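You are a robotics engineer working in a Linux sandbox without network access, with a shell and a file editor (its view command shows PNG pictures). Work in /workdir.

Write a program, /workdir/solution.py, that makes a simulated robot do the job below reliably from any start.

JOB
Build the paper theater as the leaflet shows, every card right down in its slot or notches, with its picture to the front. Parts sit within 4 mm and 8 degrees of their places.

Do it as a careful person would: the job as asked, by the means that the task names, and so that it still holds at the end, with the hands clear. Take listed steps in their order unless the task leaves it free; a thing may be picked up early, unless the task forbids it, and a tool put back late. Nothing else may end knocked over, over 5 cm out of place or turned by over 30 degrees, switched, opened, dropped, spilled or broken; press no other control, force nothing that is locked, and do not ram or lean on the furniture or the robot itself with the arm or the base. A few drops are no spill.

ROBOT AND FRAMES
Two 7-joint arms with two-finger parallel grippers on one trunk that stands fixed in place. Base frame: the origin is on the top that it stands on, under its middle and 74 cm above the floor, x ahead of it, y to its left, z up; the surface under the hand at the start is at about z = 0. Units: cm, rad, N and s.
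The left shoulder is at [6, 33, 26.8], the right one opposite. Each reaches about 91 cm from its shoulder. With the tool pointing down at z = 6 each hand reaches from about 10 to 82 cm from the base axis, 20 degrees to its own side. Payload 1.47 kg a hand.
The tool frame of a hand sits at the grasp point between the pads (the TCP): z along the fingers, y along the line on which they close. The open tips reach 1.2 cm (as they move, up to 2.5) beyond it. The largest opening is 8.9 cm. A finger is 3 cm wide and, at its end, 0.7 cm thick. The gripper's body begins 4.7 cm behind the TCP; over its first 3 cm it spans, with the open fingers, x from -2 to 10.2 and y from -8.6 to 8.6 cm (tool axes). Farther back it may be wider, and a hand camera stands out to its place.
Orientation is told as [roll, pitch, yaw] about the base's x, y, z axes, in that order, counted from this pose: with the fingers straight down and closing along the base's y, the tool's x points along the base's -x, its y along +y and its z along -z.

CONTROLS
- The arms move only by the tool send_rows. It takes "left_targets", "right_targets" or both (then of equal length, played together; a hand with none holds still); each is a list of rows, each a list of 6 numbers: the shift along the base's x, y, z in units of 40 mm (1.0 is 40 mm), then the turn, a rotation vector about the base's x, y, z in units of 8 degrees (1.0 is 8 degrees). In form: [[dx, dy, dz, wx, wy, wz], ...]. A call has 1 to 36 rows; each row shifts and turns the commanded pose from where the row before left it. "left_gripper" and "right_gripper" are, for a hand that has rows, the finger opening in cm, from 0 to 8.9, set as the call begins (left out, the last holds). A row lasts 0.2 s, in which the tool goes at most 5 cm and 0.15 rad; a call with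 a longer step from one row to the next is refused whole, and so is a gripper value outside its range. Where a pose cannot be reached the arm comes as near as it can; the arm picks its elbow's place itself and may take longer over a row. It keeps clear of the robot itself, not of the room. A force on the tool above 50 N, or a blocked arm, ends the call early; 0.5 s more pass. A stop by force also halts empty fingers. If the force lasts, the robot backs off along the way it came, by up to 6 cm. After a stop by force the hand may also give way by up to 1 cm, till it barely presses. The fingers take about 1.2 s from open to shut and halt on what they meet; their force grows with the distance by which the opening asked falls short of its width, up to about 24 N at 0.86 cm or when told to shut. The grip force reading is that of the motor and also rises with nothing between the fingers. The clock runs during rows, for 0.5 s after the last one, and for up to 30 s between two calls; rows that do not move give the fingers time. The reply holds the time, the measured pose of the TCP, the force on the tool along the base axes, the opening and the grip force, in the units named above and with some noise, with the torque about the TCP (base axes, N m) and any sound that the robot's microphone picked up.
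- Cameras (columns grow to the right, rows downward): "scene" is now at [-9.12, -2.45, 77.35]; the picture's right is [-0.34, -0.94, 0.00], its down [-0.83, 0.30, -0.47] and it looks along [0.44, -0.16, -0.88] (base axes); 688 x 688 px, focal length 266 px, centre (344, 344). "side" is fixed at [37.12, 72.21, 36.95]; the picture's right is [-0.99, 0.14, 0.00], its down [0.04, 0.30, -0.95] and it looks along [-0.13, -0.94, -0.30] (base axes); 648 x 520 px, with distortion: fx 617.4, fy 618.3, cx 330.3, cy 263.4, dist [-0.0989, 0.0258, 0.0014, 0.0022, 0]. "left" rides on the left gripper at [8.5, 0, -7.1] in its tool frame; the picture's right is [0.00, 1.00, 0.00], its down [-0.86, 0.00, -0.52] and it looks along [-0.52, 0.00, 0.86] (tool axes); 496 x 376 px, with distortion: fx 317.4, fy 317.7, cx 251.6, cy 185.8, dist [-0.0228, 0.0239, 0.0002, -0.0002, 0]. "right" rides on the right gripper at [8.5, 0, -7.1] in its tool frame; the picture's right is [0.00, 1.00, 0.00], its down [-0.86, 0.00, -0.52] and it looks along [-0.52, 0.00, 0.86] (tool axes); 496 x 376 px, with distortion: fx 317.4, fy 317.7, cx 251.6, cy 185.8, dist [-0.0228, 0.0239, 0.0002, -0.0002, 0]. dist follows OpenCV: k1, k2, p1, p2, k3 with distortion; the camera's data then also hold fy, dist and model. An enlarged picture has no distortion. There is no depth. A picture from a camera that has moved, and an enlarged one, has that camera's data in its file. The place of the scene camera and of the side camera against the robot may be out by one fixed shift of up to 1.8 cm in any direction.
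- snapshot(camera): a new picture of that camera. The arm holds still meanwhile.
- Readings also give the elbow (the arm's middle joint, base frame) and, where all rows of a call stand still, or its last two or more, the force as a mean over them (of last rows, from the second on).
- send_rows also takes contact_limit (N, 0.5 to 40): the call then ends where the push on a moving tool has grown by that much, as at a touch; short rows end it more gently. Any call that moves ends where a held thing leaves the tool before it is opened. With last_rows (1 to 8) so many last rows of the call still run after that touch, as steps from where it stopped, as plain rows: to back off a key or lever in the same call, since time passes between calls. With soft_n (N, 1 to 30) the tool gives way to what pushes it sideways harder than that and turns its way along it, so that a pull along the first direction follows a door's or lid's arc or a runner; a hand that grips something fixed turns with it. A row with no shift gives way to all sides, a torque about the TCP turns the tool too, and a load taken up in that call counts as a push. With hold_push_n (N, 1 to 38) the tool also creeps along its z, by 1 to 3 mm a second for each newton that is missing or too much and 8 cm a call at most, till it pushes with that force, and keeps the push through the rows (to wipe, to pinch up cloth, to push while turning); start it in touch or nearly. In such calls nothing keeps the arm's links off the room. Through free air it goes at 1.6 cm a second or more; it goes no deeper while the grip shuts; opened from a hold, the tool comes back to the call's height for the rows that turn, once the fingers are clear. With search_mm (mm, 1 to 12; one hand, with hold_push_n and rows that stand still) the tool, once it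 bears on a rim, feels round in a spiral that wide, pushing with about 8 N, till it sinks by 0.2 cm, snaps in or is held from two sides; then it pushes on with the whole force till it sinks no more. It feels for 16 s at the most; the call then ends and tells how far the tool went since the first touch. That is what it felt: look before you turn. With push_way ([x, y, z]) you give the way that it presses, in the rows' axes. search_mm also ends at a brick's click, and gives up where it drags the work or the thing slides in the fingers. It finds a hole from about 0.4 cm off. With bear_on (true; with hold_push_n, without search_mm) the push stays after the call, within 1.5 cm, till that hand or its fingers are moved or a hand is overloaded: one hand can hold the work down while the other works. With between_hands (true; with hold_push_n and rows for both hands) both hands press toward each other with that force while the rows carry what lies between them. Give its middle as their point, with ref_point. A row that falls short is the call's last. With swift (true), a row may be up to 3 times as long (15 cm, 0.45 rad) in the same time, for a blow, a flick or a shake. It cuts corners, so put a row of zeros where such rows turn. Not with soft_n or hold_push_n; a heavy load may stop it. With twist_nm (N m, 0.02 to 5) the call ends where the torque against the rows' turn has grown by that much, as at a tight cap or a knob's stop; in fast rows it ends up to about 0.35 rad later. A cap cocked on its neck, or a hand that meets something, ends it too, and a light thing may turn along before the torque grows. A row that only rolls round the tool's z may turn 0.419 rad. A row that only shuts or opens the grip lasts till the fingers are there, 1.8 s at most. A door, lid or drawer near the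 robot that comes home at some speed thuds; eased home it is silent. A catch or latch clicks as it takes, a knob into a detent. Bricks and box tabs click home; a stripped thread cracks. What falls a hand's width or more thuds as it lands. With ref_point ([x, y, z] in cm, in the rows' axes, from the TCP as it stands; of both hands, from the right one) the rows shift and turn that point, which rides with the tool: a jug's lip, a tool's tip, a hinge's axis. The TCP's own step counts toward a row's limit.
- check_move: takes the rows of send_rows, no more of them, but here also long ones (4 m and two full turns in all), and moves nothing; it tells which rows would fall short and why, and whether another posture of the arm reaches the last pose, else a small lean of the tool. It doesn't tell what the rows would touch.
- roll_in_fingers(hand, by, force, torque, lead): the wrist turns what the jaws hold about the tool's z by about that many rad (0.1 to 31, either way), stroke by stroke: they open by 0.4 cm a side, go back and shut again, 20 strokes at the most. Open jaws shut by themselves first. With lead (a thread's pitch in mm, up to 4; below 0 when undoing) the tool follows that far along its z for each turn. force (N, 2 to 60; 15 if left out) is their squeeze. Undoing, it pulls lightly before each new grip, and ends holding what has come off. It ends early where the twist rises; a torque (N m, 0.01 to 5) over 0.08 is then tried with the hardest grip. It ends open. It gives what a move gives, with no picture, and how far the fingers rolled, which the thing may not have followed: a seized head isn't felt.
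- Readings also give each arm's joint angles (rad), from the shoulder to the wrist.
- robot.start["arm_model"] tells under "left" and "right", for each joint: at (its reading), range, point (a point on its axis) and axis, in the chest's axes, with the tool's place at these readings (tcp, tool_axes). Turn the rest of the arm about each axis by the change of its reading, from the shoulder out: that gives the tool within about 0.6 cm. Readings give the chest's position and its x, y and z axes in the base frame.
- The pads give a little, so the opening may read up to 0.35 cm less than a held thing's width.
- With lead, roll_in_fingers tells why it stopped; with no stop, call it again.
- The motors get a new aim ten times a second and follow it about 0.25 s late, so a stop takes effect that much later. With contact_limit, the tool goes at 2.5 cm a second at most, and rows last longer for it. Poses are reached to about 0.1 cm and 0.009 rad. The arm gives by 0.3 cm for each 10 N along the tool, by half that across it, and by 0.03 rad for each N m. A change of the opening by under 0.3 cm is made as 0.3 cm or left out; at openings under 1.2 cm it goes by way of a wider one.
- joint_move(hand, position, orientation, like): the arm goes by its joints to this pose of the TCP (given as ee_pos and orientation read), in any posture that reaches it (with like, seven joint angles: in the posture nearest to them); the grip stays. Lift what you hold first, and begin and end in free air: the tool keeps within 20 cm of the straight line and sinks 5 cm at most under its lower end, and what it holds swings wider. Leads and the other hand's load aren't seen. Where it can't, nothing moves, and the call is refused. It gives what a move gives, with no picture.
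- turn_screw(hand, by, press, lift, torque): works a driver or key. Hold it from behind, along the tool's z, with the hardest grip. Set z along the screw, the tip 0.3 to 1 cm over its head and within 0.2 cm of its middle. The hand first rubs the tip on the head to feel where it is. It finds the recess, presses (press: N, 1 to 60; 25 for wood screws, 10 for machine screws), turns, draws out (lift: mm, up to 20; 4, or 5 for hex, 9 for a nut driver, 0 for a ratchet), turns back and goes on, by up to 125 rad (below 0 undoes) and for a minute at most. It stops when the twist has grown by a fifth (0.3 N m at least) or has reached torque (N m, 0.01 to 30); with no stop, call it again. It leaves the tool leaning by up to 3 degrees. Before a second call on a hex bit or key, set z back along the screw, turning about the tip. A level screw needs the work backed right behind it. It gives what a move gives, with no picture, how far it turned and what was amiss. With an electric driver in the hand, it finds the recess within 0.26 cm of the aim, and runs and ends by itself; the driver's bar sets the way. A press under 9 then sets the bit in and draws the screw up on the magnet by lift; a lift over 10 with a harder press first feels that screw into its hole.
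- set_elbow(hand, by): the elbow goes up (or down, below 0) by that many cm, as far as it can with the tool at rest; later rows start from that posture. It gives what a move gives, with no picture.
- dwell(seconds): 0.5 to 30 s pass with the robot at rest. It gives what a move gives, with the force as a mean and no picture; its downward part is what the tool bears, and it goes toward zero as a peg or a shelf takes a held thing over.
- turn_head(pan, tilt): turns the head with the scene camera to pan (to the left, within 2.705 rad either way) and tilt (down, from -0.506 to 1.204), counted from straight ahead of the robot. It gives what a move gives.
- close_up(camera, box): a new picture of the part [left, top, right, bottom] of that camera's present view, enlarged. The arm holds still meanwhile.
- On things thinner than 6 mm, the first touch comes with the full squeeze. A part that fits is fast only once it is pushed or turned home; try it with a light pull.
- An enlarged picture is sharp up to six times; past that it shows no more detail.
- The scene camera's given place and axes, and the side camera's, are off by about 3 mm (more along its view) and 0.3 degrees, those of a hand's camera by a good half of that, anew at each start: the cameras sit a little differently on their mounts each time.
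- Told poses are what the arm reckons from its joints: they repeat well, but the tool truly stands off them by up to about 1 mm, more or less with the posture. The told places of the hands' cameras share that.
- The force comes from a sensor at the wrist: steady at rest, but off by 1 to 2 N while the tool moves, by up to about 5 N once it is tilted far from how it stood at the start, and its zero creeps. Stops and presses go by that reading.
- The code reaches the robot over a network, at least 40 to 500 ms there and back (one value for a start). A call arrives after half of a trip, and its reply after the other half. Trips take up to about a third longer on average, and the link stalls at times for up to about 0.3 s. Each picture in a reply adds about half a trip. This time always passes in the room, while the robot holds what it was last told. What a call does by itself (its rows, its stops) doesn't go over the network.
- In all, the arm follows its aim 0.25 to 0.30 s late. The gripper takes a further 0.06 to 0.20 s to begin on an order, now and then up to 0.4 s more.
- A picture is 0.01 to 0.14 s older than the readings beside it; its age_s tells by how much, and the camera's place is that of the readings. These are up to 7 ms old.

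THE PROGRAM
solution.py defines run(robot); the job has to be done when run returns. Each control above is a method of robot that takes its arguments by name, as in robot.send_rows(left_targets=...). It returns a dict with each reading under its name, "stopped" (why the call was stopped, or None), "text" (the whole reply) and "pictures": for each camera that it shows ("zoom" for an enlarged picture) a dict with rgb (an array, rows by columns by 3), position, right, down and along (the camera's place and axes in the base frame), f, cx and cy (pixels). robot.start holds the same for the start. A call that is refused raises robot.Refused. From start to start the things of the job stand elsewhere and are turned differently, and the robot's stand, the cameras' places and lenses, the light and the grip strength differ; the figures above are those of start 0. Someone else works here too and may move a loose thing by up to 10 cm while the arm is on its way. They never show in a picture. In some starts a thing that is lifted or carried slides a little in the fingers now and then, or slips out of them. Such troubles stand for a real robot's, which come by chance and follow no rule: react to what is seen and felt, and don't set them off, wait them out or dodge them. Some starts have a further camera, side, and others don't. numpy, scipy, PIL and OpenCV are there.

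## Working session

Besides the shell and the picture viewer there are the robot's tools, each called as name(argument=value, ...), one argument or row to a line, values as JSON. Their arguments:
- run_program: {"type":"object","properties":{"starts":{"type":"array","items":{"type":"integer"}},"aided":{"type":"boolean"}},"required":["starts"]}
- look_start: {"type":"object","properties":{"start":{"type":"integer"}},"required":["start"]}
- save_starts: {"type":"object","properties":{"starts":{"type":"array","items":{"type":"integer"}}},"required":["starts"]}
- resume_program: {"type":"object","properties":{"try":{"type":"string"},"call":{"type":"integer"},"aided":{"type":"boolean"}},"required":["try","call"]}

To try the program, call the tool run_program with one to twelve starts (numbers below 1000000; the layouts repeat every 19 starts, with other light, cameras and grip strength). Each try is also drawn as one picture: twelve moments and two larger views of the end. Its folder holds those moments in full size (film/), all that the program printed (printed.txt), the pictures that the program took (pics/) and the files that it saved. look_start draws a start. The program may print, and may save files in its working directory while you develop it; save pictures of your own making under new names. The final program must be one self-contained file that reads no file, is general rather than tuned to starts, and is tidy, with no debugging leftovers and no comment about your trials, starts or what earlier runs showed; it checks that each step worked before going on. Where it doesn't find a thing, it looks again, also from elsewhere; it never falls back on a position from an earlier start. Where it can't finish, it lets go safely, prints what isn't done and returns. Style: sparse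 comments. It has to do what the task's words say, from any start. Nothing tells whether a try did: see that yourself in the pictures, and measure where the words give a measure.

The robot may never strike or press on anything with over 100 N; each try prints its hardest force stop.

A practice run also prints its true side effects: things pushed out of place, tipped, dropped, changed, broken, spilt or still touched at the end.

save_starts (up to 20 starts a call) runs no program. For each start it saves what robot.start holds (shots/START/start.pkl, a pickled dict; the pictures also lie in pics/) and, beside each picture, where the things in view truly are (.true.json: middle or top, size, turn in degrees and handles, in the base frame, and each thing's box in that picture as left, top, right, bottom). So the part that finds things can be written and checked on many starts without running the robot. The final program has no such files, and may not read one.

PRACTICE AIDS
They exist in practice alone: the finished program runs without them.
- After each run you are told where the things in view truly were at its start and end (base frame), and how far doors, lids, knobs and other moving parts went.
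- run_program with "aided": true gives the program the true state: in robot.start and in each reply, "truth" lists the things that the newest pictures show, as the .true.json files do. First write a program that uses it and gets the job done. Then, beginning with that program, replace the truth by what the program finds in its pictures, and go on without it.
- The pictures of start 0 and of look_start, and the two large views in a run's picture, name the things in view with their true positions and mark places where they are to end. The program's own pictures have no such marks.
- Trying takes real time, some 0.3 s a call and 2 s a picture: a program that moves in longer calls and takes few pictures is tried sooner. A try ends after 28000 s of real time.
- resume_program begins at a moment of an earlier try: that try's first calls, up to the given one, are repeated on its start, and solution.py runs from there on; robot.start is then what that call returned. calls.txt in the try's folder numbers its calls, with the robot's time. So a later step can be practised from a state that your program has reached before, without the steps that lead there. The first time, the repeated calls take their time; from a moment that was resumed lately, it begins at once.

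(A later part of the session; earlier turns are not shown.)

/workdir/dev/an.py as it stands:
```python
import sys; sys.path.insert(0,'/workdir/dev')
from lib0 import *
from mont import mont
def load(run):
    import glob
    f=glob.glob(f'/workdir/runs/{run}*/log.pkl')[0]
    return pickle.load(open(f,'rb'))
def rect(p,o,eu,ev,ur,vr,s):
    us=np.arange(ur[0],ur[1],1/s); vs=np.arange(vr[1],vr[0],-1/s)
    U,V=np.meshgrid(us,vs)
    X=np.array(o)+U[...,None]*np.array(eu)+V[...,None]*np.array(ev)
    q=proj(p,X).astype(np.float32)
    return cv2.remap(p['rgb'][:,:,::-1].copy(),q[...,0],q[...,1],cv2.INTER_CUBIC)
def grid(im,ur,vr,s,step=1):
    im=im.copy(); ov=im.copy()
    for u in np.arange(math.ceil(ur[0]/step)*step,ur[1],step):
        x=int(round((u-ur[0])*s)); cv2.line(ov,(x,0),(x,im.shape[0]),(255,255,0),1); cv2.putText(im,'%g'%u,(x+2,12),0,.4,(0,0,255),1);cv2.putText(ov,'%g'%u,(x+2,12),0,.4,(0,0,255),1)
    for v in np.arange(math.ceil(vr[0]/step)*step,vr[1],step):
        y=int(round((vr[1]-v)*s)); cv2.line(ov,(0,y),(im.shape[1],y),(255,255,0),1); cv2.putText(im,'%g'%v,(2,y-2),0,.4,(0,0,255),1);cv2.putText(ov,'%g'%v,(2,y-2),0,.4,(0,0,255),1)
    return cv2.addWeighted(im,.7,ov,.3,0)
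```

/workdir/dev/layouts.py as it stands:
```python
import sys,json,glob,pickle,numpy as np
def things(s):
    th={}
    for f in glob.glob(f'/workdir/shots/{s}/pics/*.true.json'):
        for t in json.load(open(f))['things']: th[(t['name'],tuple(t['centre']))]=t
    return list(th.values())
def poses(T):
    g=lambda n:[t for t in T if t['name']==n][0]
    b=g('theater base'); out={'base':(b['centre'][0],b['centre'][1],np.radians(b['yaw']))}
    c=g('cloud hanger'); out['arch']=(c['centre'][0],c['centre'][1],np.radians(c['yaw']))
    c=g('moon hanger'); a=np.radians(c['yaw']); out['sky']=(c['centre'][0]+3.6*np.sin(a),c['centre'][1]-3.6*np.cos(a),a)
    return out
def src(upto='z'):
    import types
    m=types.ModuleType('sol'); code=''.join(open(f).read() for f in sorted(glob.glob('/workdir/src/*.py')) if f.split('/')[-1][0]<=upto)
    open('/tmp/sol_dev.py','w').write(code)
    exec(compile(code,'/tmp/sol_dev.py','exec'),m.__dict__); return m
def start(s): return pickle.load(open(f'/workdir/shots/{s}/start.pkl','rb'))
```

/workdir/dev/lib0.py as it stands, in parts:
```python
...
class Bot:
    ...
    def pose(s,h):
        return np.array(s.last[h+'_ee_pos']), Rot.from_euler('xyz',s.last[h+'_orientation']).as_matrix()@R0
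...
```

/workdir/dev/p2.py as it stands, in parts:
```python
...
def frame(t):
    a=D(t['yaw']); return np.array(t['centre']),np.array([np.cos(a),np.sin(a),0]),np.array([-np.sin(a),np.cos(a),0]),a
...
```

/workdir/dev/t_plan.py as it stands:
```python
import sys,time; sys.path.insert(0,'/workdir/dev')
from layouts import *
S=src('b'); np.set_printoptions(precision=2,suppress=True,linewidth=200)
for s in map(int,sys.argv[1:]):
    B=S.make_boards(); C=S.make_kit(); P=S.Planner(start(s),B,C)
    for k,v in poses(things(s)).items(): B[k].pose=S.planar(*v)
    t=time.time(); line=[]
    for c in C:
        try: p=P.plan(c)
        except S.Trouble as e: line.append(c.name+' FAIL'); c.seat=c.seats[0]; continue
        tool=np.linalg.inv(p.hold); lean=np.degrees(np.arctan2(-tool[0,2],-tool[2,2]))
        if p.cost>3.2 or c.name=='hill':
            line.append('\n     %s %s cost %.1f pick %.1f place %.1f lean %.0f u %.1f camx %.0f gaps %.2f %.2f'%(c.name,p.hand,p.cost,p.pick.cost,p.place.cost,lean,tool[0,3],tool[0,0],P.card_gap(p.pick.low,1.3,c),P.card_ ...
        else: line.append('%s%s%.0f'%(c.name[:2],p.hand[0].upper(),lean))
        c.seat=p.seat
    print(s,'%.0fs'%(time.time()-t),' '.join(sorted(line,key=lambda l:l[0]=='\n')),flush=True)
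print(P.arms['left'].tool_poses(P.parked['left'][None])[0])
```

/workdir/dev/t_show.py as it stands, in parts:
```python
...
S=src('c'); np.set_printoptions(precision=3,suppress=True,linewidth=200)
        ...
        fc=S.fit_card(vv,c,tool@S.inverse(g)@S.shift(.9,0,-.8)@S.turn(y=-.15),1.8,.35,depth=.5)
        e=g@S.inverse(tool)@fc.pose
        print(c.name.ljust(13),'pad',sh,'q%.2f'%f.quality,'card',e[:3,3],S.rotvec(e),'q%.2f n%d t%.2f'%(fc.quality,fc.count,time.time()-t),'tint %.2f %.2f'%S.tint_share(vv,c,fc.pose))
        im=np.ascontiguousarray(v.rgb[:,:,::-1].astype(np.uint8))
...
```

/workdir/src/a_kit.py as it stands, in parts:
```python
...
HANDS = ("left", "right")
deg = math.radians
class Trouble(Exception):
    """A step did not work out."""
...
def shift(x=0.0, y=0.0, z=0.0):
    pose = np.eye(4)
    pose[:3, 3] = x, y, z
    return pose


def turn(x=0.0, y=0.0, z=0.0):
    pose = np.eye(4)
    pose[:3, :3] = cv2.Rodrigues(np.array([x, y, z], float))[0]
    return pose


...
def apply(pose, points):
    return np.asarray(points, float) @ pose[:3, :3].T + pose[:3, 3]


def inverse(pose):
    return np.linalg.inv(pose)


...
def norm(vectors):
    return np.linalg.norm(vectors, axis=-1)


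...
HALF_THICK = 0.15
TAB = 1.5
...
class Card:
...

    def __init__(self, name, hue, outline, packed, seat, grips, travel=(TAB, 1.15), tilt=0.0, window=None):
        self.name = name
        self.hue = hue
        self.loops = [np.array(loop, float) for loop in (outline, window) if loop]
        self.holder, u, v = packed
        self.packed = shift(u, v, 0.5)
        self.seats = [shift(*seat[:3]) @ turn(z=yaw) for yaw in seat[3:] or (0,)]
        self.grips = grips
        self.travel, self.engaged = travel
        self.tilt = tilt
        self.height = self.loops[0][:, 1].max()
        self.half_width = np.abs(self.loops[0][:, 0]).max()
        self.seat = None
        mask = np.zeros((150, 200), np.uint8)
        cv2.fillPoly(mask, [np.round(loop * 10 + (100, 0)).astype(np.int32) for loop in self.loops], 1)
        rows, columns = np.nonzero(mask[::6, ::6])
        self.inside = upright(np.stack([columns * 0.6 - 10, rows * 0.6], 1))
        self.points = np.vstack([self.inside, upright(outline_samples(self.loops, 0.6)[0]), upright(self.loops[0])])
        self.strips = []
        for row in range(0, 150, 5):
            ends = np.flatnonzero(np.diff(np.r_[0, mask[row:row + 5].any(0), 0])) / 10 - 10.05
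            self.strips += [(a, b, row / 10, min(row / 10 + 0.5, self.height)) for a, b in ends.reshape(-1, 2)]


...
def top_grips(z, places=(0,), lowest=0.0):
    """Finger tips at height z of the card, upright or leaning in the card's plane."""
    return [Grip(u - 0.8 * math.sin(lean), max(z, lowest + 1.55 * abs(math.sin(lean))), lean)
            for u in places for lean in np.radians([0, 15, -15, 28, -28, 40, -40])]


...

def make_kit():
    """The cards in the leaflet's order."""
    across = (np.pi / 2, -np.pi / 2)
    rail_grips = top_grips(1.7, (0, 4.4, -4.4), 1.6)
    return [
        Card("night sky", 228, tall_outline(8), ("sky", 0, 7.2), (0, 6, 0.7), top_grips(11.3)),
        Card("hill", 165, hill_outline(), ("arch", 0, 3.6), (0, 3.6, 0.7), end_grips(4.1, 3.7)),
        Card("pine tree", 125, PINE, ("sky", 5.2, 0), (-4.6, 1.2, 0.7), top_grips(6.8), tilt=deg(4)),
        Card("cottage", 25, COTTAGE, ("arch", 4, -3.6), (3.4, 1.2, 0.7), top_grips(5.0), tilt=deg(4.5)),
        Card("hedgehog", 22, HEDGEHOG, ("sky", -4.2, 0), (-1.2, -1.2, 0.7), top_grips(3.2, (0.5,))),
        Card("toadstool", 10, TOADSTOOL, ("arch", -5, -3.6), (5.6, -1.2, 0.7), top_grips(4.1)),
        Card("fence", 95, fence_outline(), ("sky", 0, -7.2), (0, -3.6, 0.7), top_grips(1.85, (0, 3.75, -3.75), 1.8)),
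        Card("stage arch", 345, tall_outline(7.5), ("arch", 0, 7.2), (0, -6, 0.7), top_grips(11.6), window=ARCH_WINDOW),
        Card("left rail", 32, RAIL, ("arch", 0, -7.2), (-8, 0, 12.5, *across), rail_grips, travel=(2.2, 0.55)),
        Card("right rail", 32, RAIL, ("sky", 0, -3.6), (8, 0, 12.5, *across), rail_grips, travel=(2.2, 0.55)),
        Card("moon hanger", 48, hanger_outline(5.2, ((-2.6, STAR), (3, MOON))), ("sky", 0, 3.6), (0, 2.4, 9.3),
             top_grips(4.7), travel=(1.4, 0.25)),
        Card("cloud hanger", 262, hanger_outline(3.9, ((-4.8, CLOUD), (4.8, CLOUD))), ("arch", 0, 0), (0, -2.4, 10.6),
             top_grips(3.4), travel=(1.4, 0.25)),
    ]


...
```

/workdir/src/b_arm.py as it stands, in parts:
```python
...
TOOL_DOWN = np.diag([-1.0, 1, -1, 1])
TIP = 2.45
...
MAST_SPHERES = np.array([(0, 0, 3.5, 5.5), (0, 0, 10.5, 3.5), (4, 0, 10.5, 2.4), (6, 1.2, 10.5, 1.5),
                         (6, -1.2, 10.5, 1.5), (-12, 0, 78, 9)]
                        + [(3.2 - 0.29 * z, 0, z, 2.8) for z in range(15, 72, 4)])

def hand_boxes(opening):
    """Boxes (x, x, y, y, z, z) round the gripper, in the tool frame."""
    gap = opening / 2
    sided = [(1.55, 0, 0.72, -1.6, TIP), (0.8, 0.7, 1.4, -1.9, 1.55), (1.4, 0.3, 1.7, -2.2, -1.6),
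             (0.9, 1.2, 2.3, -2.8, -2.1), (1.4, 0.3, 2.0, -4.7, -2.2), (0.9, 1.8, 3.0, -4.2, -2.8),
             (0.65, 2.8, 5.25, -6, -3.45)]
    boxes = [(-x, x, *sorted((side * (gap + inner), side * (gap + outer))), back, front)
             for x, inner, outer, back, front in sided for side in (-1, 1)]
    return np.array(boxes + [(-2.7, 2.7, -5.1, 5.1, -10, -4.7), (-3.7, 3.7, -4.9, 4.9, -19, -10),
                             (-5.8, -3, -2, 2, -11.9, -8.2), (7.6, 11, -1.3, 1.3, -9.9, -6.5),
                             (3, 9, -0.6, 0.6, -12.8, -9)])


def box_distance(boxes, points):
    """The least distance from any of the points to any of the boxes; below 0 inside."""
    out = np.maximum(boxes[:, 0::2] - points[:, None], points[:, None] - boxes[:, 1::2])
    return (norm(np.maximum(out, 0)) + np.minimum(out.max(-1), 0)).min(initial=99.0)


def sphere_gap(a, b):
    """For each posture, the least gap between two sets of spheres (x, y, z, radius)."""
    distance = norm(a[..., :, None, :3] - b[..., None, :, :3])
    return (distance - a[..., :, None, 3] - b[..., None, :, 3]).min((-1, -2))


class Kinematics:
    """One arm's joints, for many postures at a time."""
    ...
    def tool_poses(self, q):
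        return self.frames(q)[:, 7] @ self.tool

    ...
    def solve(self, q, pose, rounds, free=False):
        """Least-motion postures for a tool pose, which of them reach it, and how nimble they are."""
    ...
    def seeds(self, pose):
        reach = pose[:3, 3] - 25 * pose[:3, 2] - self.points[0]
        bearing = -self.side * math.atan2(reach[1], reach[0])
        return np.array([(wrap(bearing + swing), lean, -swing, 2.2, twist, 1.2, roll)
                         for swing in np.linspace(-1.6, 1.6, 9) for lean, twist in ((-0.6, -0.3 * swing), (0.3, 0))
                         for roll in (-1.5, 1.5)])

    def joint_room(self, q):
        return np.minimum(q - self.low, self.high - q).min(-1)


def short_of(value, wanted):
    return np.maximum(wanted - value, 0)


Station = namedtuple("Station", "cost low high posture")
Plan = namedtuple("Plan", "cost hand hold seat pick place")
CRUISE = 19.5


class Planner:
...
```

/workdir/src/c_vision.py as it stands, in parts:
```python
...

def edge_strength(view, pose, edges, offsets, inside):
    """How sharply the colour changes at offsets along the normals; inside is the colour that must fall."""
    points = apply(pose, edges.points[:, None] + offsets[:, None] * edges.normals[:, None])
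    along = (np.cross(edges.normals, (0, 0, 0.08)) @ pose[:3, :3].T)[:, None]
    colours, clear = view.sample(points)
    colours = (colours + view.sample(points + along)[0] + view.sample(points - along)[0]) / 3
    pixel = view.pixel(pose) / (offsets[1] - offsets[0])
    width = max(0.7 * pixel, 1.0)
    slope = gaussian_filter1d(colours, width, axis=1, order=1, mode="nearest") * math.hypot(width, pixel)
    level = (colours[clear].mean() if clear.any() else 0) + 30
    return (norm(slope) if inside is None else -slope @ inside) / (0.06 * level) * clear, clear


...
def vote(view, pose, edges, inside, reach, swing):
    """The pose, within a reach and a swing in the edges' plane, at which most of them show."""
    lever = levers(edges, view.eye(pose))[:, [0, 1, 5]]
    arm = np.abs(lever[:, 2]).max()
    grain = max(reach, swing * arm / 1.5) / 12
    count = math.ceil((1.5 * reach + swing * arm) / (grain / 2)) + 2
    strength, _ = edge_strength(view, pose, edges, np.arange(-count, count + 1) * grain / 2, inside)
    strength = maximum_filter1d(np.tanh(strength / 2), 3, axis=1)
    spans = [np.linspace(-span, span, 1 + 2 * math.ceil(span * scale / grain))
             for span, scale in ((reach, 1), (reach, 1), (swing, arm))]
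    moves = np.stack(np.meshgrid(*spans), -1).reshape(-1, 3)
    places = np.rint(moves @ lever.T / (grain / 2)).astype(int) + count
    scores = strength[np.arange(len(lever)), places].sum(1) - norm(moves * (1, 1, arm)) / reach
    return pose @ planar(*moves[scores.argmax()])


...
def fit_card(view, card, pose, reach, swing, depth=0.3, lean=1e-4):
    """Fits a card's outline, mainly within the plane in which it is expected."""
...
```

View /tmp/m1.png

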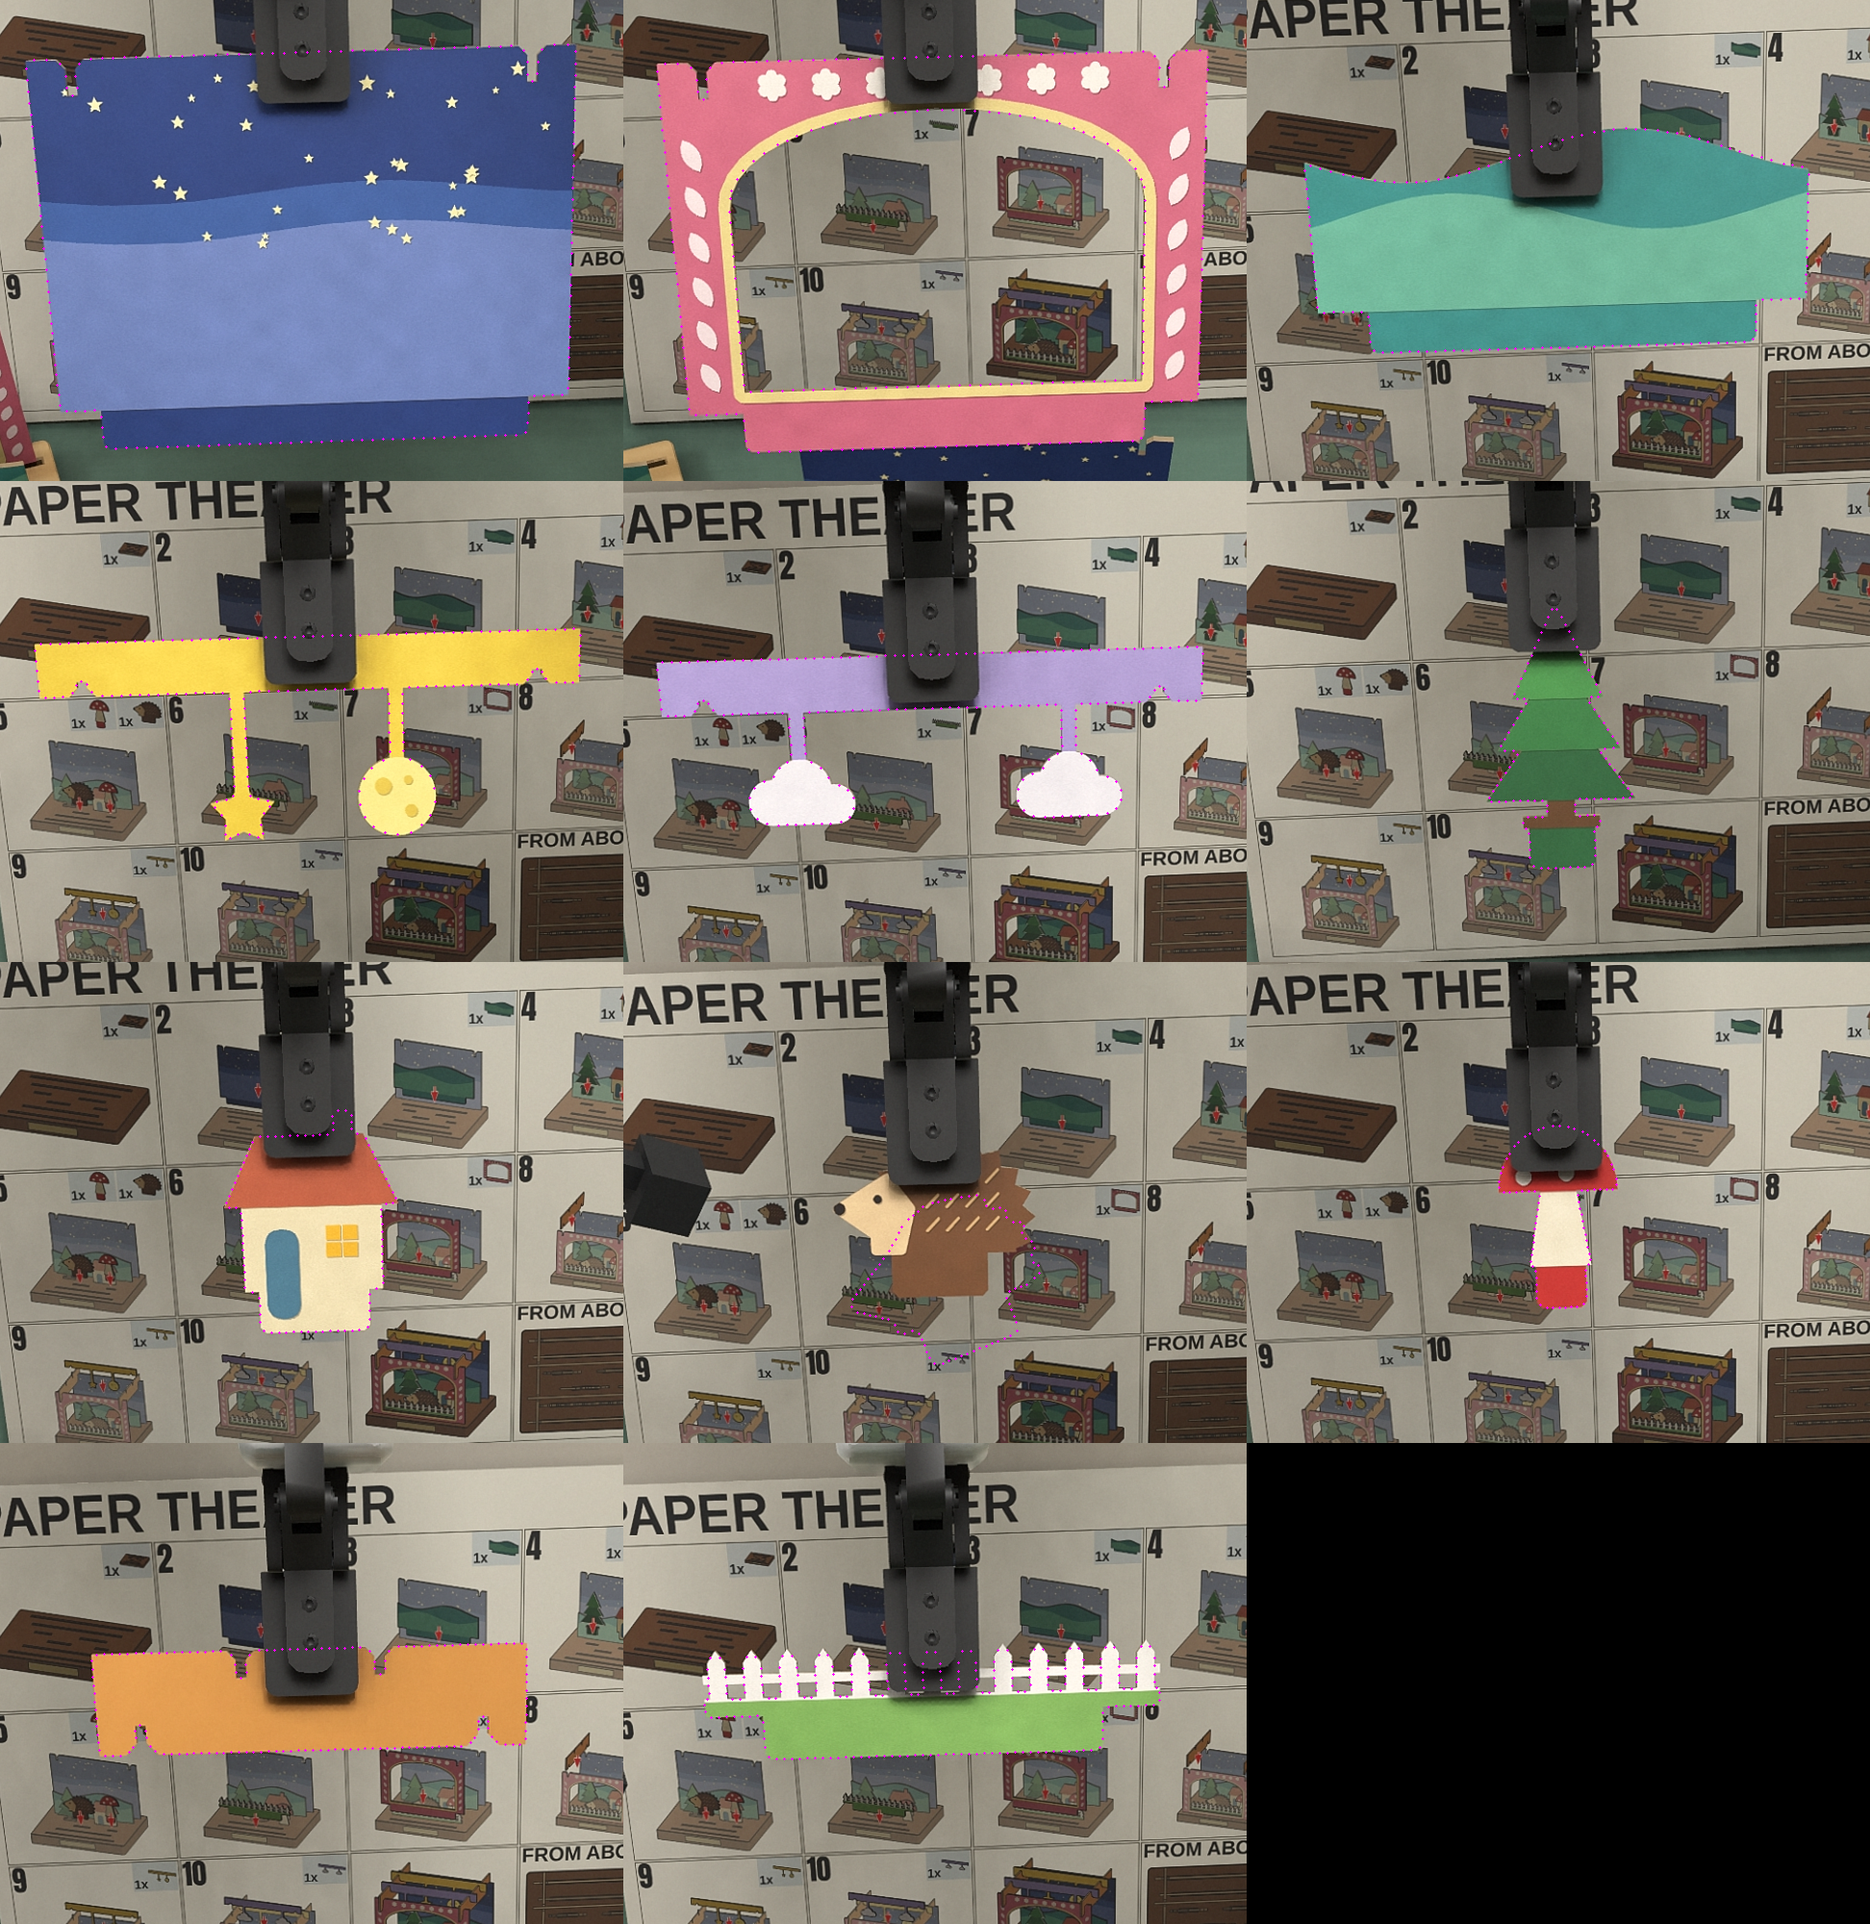

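```bash
cd /workdir && python3 - <<'EOF'
p='/workdir/src/c_vision.py'; s=open(p).read()
s=s.replace('''    strength, _ = edge_strength(view, pose, edges, np.arange(-count, count + 1) * grain / 2, inside)
    strength = maximum_filter1d(np.tanh(strength / 2), 3, axis=1)
''','''    strength, clear = edge_strength(view, pose, edges, np.arange(-count, count + 1) * grain / 2, inside, 1.5)
    strength = maximum_filter1d(np.tanh(strength / 2.5), 3, axis=1)
    strength = np.where(clear, strength, strength[clear].mean() if clear.any() else 0)
''')
s=s.replace("def edge_strength(view, pose, edges, offsets, inside):","def edge_strength(view, pose, edges, offsets, inside, blur=1.0):").replace("width = max(0.7 * pixel, 1.0)","width = max(0.7 * pixel, blur)")
open(p,'w').write(s)
p='/workdir/dev/t_show.py'; s=open(p).read()
s=s.replace("        e=g@S.inverse(tool)@fc.pose\n","""        rng=np.random.default_rng(0); out=[]
        for _ in range(30):
            m=S.shift(z=c.height/2); d=m@S.shift(rng.uniform(-1.3,1.3),0,rng.uniform(-1.3,1.3))@S.turn(y=rng.uniform(-.25,.25))@S.inverse(m)
            f2=S.fit_card(vv,c,tool@S.inverse(g)@d,1.8,.35,depth=.5); e=g@S.inverse(tool)@f2.pose
            if np.hypot(e[0,3],e[2,3])>.3: out.append(round(f2.quality,2))
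        print('   fails',out)
        e=g@S.inverse(tool)@fc.pose
""")
open(p,'w').write(s)
EOF
export OMP_NUM_THREADS=1 OPENBLAS_NUM_THREADS=1; python3 dev/t_show.py
```

```text
   fails [np.float64(0.51), np.float64(0.51), np.float64(0.51)]
night sky     pad [-0.462  0.009  0.541] q0.81 card [ 0.03  -0.461  0.146] [-0.    -0.003  0.   ] q0.97 n165 t1.99 tint 0.98 0.96
   fails []
stage arch    pad [-0.091 -0.009  0.421] q0.81 card [ 0.155 -0.532  0.032] [-0.    -0.003  0.   ] q0.97 n264 t3.05 tint 0.74 0.92
   fails []
hill          pad [ 0.042 -0.032  0.117] q0.85 card [ 0.106 -0.496 -0.003] [-0.    -0.004  0.   ] q1.00 n131 t1.82 tint 0.98 0.91
   fails []
moon hanger   pad [ 0.182 -0.009  0.108] q0.89 card [-0.025 -0.5    0.038] [ 0.  0. -0.] q1.00 n175 t2.21 tint 0.99 0.84
   fails []
cloud hanger  pad [ 0.214 -0.056  0.149] q0.89 card [ 0.004 -0.563  0.087] [-0.    -0.003  0.   ] q0.98 n178 t2.30 tint 0.92 0.83
   fails []
pine tree     pad [ 0.307 -0.035 -0.037] q0.84 card [ 0.077 -0.399  0.084] [-0.    -0.002 -0.   ] q1.00 n95 t1.07 tint 0.98 0.91
   fails []
cottage       pad [-0.355 -0.055 -1.308] q0.61 card [ 0.033 -0.499  0.027] [-0.    -0.001  0.   ] q1.00 n73 t0.83 tint 0.90 0.88
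   fails [np.float64(0.56), np.float64(0.36), np.float64(0.61), np.float64(0.68), np.float64(0.52), np.float64(0.7), np.float64(0.61), np.float64(0.61)]
hedgehog      pad [ 0.209 -0.029 -0.012] q0.84 card [ 0.115 -0.37   0.004] [-0. -0.  0.] q0.98 n66 t0.68 tint 0.98 0.79
   fails []
toadstool     pad [ 0.011 -0.026 -0.293] q0.85 card [ 0.067 -0.342 -0.02 ] [-0.    -0.004  0.   ] q1.00 n63 t0.68 tint 0.47 0.50
   fails []
left rail     pad [ 0.232 -0.028  0.032] q0.90 card [-0.005 -0.556  0.065] [-0.    -0.004  0.   ] q0.98 n137 t2.32 tint 0.99 0.82
   fails [np.float64(0.84), np.float64(0.85), np.float64(0.85), np.float64(0.84)]
fence         pad [ 0.185 -0.035  0.023] q0.87 card [-0.015 -0.475  0.005] [-0.    -0.006 -0.   ] q1.00 n192 t3.50 tint 0.60 0.91
```

```bash
cd /workdir && python3 - <<'EOF'
p='/workdir/src/b_arm.py'; s=open(p).read()
s=s[:s.index('Station = namedtuple')]
s+='''Station = namedtuple("Station", "cost low posture")
Plan = namedtuple("Plan", "cost hand hold seat pick place")
CRUISE = 19.5
PARKED = np.array([-1.25, -0.55, 0, 1.95, 0, 1.74, 0])
RELEASE_OPENING = 0.8


def pick_opening(card):
    """Wide enough for a card that leans in its slot."""
    return 0.95 + 0.07 * card.height


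class Planner:
    """Chooses hands, grips and postures that keep clear of the robot and of what stands about."""

    def __init__(self, start, boards, cards):
        self.arms = {hand: Kinematics(hand, start) for hand in HANDS}
        self.boards, self.cards = boards, cards

    def standing(self, skip=None):
        """The cards that stand in a holder or in the theater, with their poses."""
        for card in self.cards:
            if card is not skip and card.board and self.boards[card.board].pose is not None:
                yield card, self.boards[card.board].pose @ card.place

    def leaflet_gap(self, spheres):
        """The leaflet leans back from somewhere behind the base, in front of the wall."""
        base = self.boards["base"]
        foot = 43.0
        if base.pose is not None:
            foot = max(foot, base.pose[0, 3] + np.abs(base.pose[0, :2]) @ base.half_size + 1)
        x, z, radius = spheres[..., 0], spheres[..., 2], spheres[..., 3]
        slope = np.maximum(0.81 * (foot - x) + 0.59 * z, z - 27)
        return (np.minimum(slope, 70 - x) - radius).min(-1)

    def gaps(self, hand, q, carried=None):
        """The gaps of the arm and its load to the robot itself, to the room and to the table."""
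        arm = self.arms[hand]
        fixed = np.vstack([MAST_SPHERES, self.arms[other_hand(hand)].spheres(PARKED[None])[0]])
        spheres, links = arm.spheres(q), arm.links
        if carried is not None:
            tools = arm.tool_poses(q)
            load = carried @ tools[:, :3, :3].transpose(0, 2, 1) + tools[:, None, :3, 3]
            spheres = np.concatenate([spheres, np.pad(load, ((0, 0), (0, 0), (0, 1)))], 1)
            links = np.r_[links, [7] * len(carried)]
        body = np.minimum.reduce([sphere_gap(spheres[:, links >= 5], spheres[:, links <= 2]),
                                  sphere_gap(spheres[:, links == 7], spheres[:, (links == 3) | (links == 4)]),
                                  sphere_gap(spheres[:, links >= 2], fixed)])
        wrist = spheres[:, (links >= 3) & (links <= 6)]
        room = np.minimum(self.leaflet_gap(spheres), (wrist[..., 2] - wrist[..., 3]).min(1) - 15)
        return body, room, (spheres[..., 2] - spheres[..., 3])[:, links == 7].min(1)

    def route(self, hand, start, goal, carried=None):
        """Postures through which the arm swings to a goal, above all that stands on the table."""
        def clearance(*postures):
            q = np.vstack([np.linspace(a, b, 16) for a, b in zip(postures, postures[1:])])
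            body, room, height = self.gaps(hand, q, carried)
            return min(min(gap.min() - min(wanted, gap[0], gap[-1]), 0)
                       for gap, wanted in ((body, 1), (room, 1), (height, 18)))

        if clearance(start, goal) > -0.4:
            return [goal]
        arm = self.arms[hand]
        between = np.linspace(start, goal, 5)[1:4]
        detours = []
        for q, tool in zip(between, arm.tool_poses(between)):
            for rise, inward in ((8, 0), (16, 0), (8, 0.4), (16, 0.4), (16, 0.8)):
                toward = inward * ((32, 12 * arm.side) - tool[:2, 3])
                detours.append(arm.solve(q[None], shift(*toward, rise) @ tool, 8)[0][0])
        via = max(detours, key=lambda q: clearance(start, q, goal) - 0.1 * (norm(q - start) + norm(goal - q)))
        return [via, goal] if clearance(start, via, goal) > clearance(start, goal) else [goal]

    def station(self, hand, low, rise=0.0):
        """The best posture from which the tool goes straight down to a pose."""
        arm = self.arms[hand]
        q, reached, _ = arm.solve(arm.seeds(low), low, 18, free=True)
        q = q[reached]
        if not len(q):
            return Station(99, low, None)
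        cost = np.zeros(len(q))
        for height in np.linspace(0, rise, 1 + math.ceil(rise / 5)):
            q, reached, nimble = arm.solve(q, shift(z=height) @ low, 3)
            body, room, _ = self.gaps(hand, q)
            cost = np.maximum(cost, 99 * ~reached + 0.4 * short_of(body, 4) ** 2 + 0.6 * short_of(room, 2) ** 2
                              + 150 * short_of(arm.joint_room(q), 0.25) ** 2 + 200 * short_of(nimble, 0.2) ** 2
                              + 0.15 * (q[:, 2] ** 2 + q[:, 4] ** 2))
        return Station(cost.min(), low, q[cost.argmin()])

    def best_station(self, hand, poses):
        station = min((self.station(hand, pose) for pose in poses), key=lambda option: option.cost)
        if station.cost > TOO_COSTLY:
            raise Trouble(f"the {hand} hand does not reach a place to look from")
        return station

    def card_gap(self, tool, opening, skip):
        """The gap of the gripper to the standing cards on its way down to a pose."""
        points = np.vstack([apply(pose, card.points) for card, pose in self.standing(skip)] + [np.zeros((0, 3))])
        points = points[norm(points[:, :2] - tool[:2, 3]) < 20]
        boxes = hand_boxes(opening)
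        return min(box_distance(boxes, apply(inverse(shift(z=up) @ tool), points))
                   for up in (0, 1, 2.5, 5, 8)) - HALF_THICK

    def card_station(self, card, hand, hold, pose, opening, wanted_gap):
        """The station above the tool's pose for a card's pose; hold is the card's pose in the tool frame."""
        tool = pose @ inverse(hold)
        station = self.station(hand, tool, max(CRUISE - pose[2, 3], 9))
        crowding = 20 * short_of(self.card_gap(tool, opening, card), wanted_gap) ** 2
        return station._replace(cost=station.cost + crowding)

    def pick_station(self, card, hand, hold):
        return self.card_station(card, hand, hold, self.boards[card.board].pose @ card.place, pick_opening(card), 0.5)

    def place_station(self, card, hand, hold, seat):
        return self.card_station(card, hand, hold, self.boards["base"].pose @ seat @ card.release, RELEASE_OPENING, 0.3)

    def plan(self, card, barred=()):
        """The best way to move a card to its seat."""
        places = [self.boards[name].pose[:3, 3] for name in (card.board, "base")]
        options = []
        for hand in HANDS:
            far = sum(short_of(55, norm(place - self.arms[hand].points[0])) for place in places)
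            for grip in card.grips:
                for flip in (0, np.pi):
                    tool = shift(grip.u, 0, grip.z) @ turn(y=grip.lean) @ turn(z=flip) @ TOOL_DOWN @ shift(z=-TIP)
                    cost = (0.03 * far + 0.25 * abs(abs(grip.u) - abs(card.grips[0].u))
                            + 2.5 * abs(abs(grip.lean) - abs(card.grips[0].lean)))
                    camera_above = tool[2, 0] > -0.1
                    if camera_above:
                        options.append((cost, hand, inverse(tool)))
        best = None
        for cost, hand, hold in sorted(options, key=lambda option: option[0]):
            if best and cost + 0.3 >= best.cost:
                break
            if any(hand == plan.hand and np.allclose(hold, plan.hold) for plan in barred):
                continue
            pick = self.pick_station(card, hand, hold)
            if best and cost + pick.cost >= best.cost:
                continue
            for seat in card.seats:
                place = self.place_station(card, hand, hold, seat)
                if not best or cost + pick.cost + place.cost < best.cost:
                    best = Plan(cost + pick.cost + place.cost, hand, hold, seat, pick, place)
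        if not best or best.cost > TOO_COSTLY:
            raise Trouble("no hand reaches both the card and its place")
        return best
'''
s=s.replace("CRUISE = 19.5\n","CRUISE = 19.5\nTOO_COSTLY = 40\n")
s=s.replace("def hand_boxes(opening):","def other_hand(hand):\n    return HANDS[1 - HANDS.index(hand)]\n\n\ndef hand_boxes(opening):")
open(p,'w').write(s)
p='/workdir/src/a_kit.py'; s=open(p).read()
s=s.replace("travel=(TAB, 1.15), tilt=0.0, window=None","travel=(TAB, 1.15), release=np.eye(4), window=None")
s=s.replace("        self.tilt = tilt\n","        self.release = release\n")
s=s.replace("        self.seat = None\n","        self.board, self.place = self.holder, self.packed\n")
s=s.replace("top_grips(6.8), tilt=deg(4))","top_grips(7.5), release=part_way(0.8, deg(2)))")
s=s.replace("top_grips(5.0), tilt=deg(4.5))","top_grips(5.4), release=part_way(0.55, deg(5)))")
s=s.replace("def make_kit():",'''def part_way(depth, tilt):
    """Where the night sky leaves the knuckles no room, a card is let go part way in, tilted forward."""
    return shift(z=TAB) @ turn(x=tilt) @ shift(z=-depth)


def make_kit():''')
open(p,'w').write(s)
p='/workdir/dev/t_plan.py'; s=open(p).read()
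s=s.replace("c.seat=c.seats[0]; continue","c.board,c.place='base',c.seats[0]; continue").replace("        c.seat=p.seat","        c.board,c.place='base',p.seat").replace("P.card_gap(p.pick.low,1.3,c)","P.card_gap(p.pick.low,S.pick_opening(c),c)")
s=s[:s.index("print(P.arms")]
s=s.replace("if p.cost>3.2 or c.name=='hill':","if p.cost>4.5 or s==0:")
open(p,'w').write(s)
EOF
export OMP_NUM_THREADS=1 OPENBLAS_NUM_THREADS=1; (python3 dev/t_plan.py 0 1 2 3 4 5 6 7 8 > /tmp/a.txt &  python3 dev/t_plan.py 9 10 11 12 13 14 15 16 17 18 > /tmp/b.txt; wait); cat /tmp/a.txt /tmp/b.txt
```

```text
0 6s 
     night sky right cost 0.0 pick 0.0 place 0.0 lean 0 u -0.0 camx -1 gaps 4.56 98.85 
     hill left cost 0.7 pick 0.1 place 0.5 lean -36 u -9.7 camx 1 gaps 0.67 0.15 
     pine tree right cost 1.1 pick 0.5 place 0.6 lean 0 u -0.0 camx -1 gaps 1.83 0.13 
     cottage left cost 2.4 pick 0.0 place 2.2 lean -0 u 0.0 camx 1 gaps 1.42 -0.03 
     hedgehog right cost 4.9 pick 3.2 place 1.0 lean 15 u 0.9 camx -1 gaps 0.60 0.15 
     toadstool left cost 0.2 pick 0.0 place 0.0 lean 0 u -0.0 camx -1 gaps 1.36 0.39 
     fence right cost 5.7 pick 1.1 place 3.0 lean 15 u 4.2 camx -1 gaps 1.45 -0.06 
     stage arch left cost 0.2 pick 0.0 place 0.0 lean 0 u -0.0 camx -1 gaps 7.93 7.03 
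     left rail left cost 0.2 pick 0.0 place 0.0 lean 0 u -0.0 camx -1 gaps 2.18 4.30 
     right rail right cost 1.4 pick 0.0 place 0.0 lean 28 u 0.8 camx -1 gaps 1.25 3.99 
     moon hanger right cost 0.7 pick 0.0 place 0.0 lean 15 u 0.4 camx -1 gaps 10.67 1.65 
     cloud hanger left cost 0.2 pick 0.0 place 0.0 lean 0 u -0.0 camx -1 gaps 10.71 1.66
1 7s niR0 hiL-36 piR-0 coR-0 heR0 toL28 feR-28 stL0 leL28 riL0 moR0 clR0
2 3s niR0 hiL36 piR0 coL-0 heR0 toL-0 feR-0 stL0 leR0 riR0 moR0 clL0
3 4s niR0 hiL-36 piR0 heR0 toL-28 feL0 stL0 leL-40 riR0 moR0 clL-28 
     cottage left cost 7.8 pick 1.1 place 4.8 lean -40 u -1.1 camx 1 gaps 1.31 -0.19
4 10s piR-0 heL-0 toL-15 feR-40 stL0 leL-40 riR-40 moR-0 clR0 
     night sky right cost 4.8 pick 0.0 place 4.8 lean -0 u 0.0 camx 1 gaps 4.56 98.85 
     hill left cost 13.5 pick 0.0 place 13.5 lean 36 u 9.7 camx -1 gaps 0.68 0.16 
     cottage left cost 4.9 pick 1.2 place 2.9 lean 15 u 0.4 camx -1 gaps 1.37 -0.05
5 6s niR0 hiR36 piR-0 coL0 heR0 toL0 feR-28 stL0 leR0 riL-15 moR0 clL0
6 7s niR0 hiL-36 piR-0 coL-0 heR-0 toL0 stL0 leL0 riL-15 moR0 clL0 
     fence right cost 8.1 pick 4.4 place 2.4 lean 28 u 0.8 camx -1 gaps 1.45 -0.04
7 7s niR0 hiL-36 piR0 coL0 heL-0 toL0 feR-40 stL0 leL-0 riR-40 moR0 clL0
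8 5s niR0 piR-0 coL15 heR0 toL40 feR0 stL0 leL40 riR0 moR0 clR0 
     hill left cost 4.8 pick 0.1 place 4.7 lean -36 u -9.7 camx 1 gaps 0.67 0.15
9 5s niR0 hiR36 piR0 coR0 heR0 toR15 feL0 stL0 leL-40 riL0 moR0 clL0
10 3s niR0 hiL-36 piR-0 coL-0 heR0 toL15 feR-0 stL0 leR0 riR0 moR0 clL-0
11 2s niR0 hiL-36 piR-0 coL0 heR0 toL0 feR0 stL0 leL0 riR0 moR0 clL0
12 6s niR0 hiL36 piR0 coR0 heR0 toR15 feR-28 stL0 leL28 riR-15 moR0 clL-0
13 5s niR-0 hiL36 piL0 coL-0 heR-0 toL0 feR-15 stL0 leL0 riL0 moR-0 clL0
14 3s niR0 hiL36 piR-0 coL-0 heR0 toL-0 feL0 stL0 leR0 riR0 moR0 clL0
15 4s niR0 hiR-36 piR-0 coR0 heR15 toR0 feR15 stR0 leR0 riR15 moR0 clR0
16 5s niR0 hiL-36 piR0 coR0 heR0 toL40 feR0 stL0 leL40 riR0 moR0 clR0
17 3s niR0 hiL-36 piR-0 coL-0 heR0 toL0 feR-0 stL0 leL-15 riR0 moR0 clL0
18 6s niR0 piR-0 coL-0 heR-0 toL15 stL0 leR-0 riR28 moR0 clL0 
     hill left cost 6.8 pick 2.0 place 4.4 lean 30 u 9.8 camx -1 gaps 0.19 0.08 
     fence right cost 6.3 pick 2.6 place 2.4 lean 28 u 0.8 camx -1 gaps 1.45 -0.04
```

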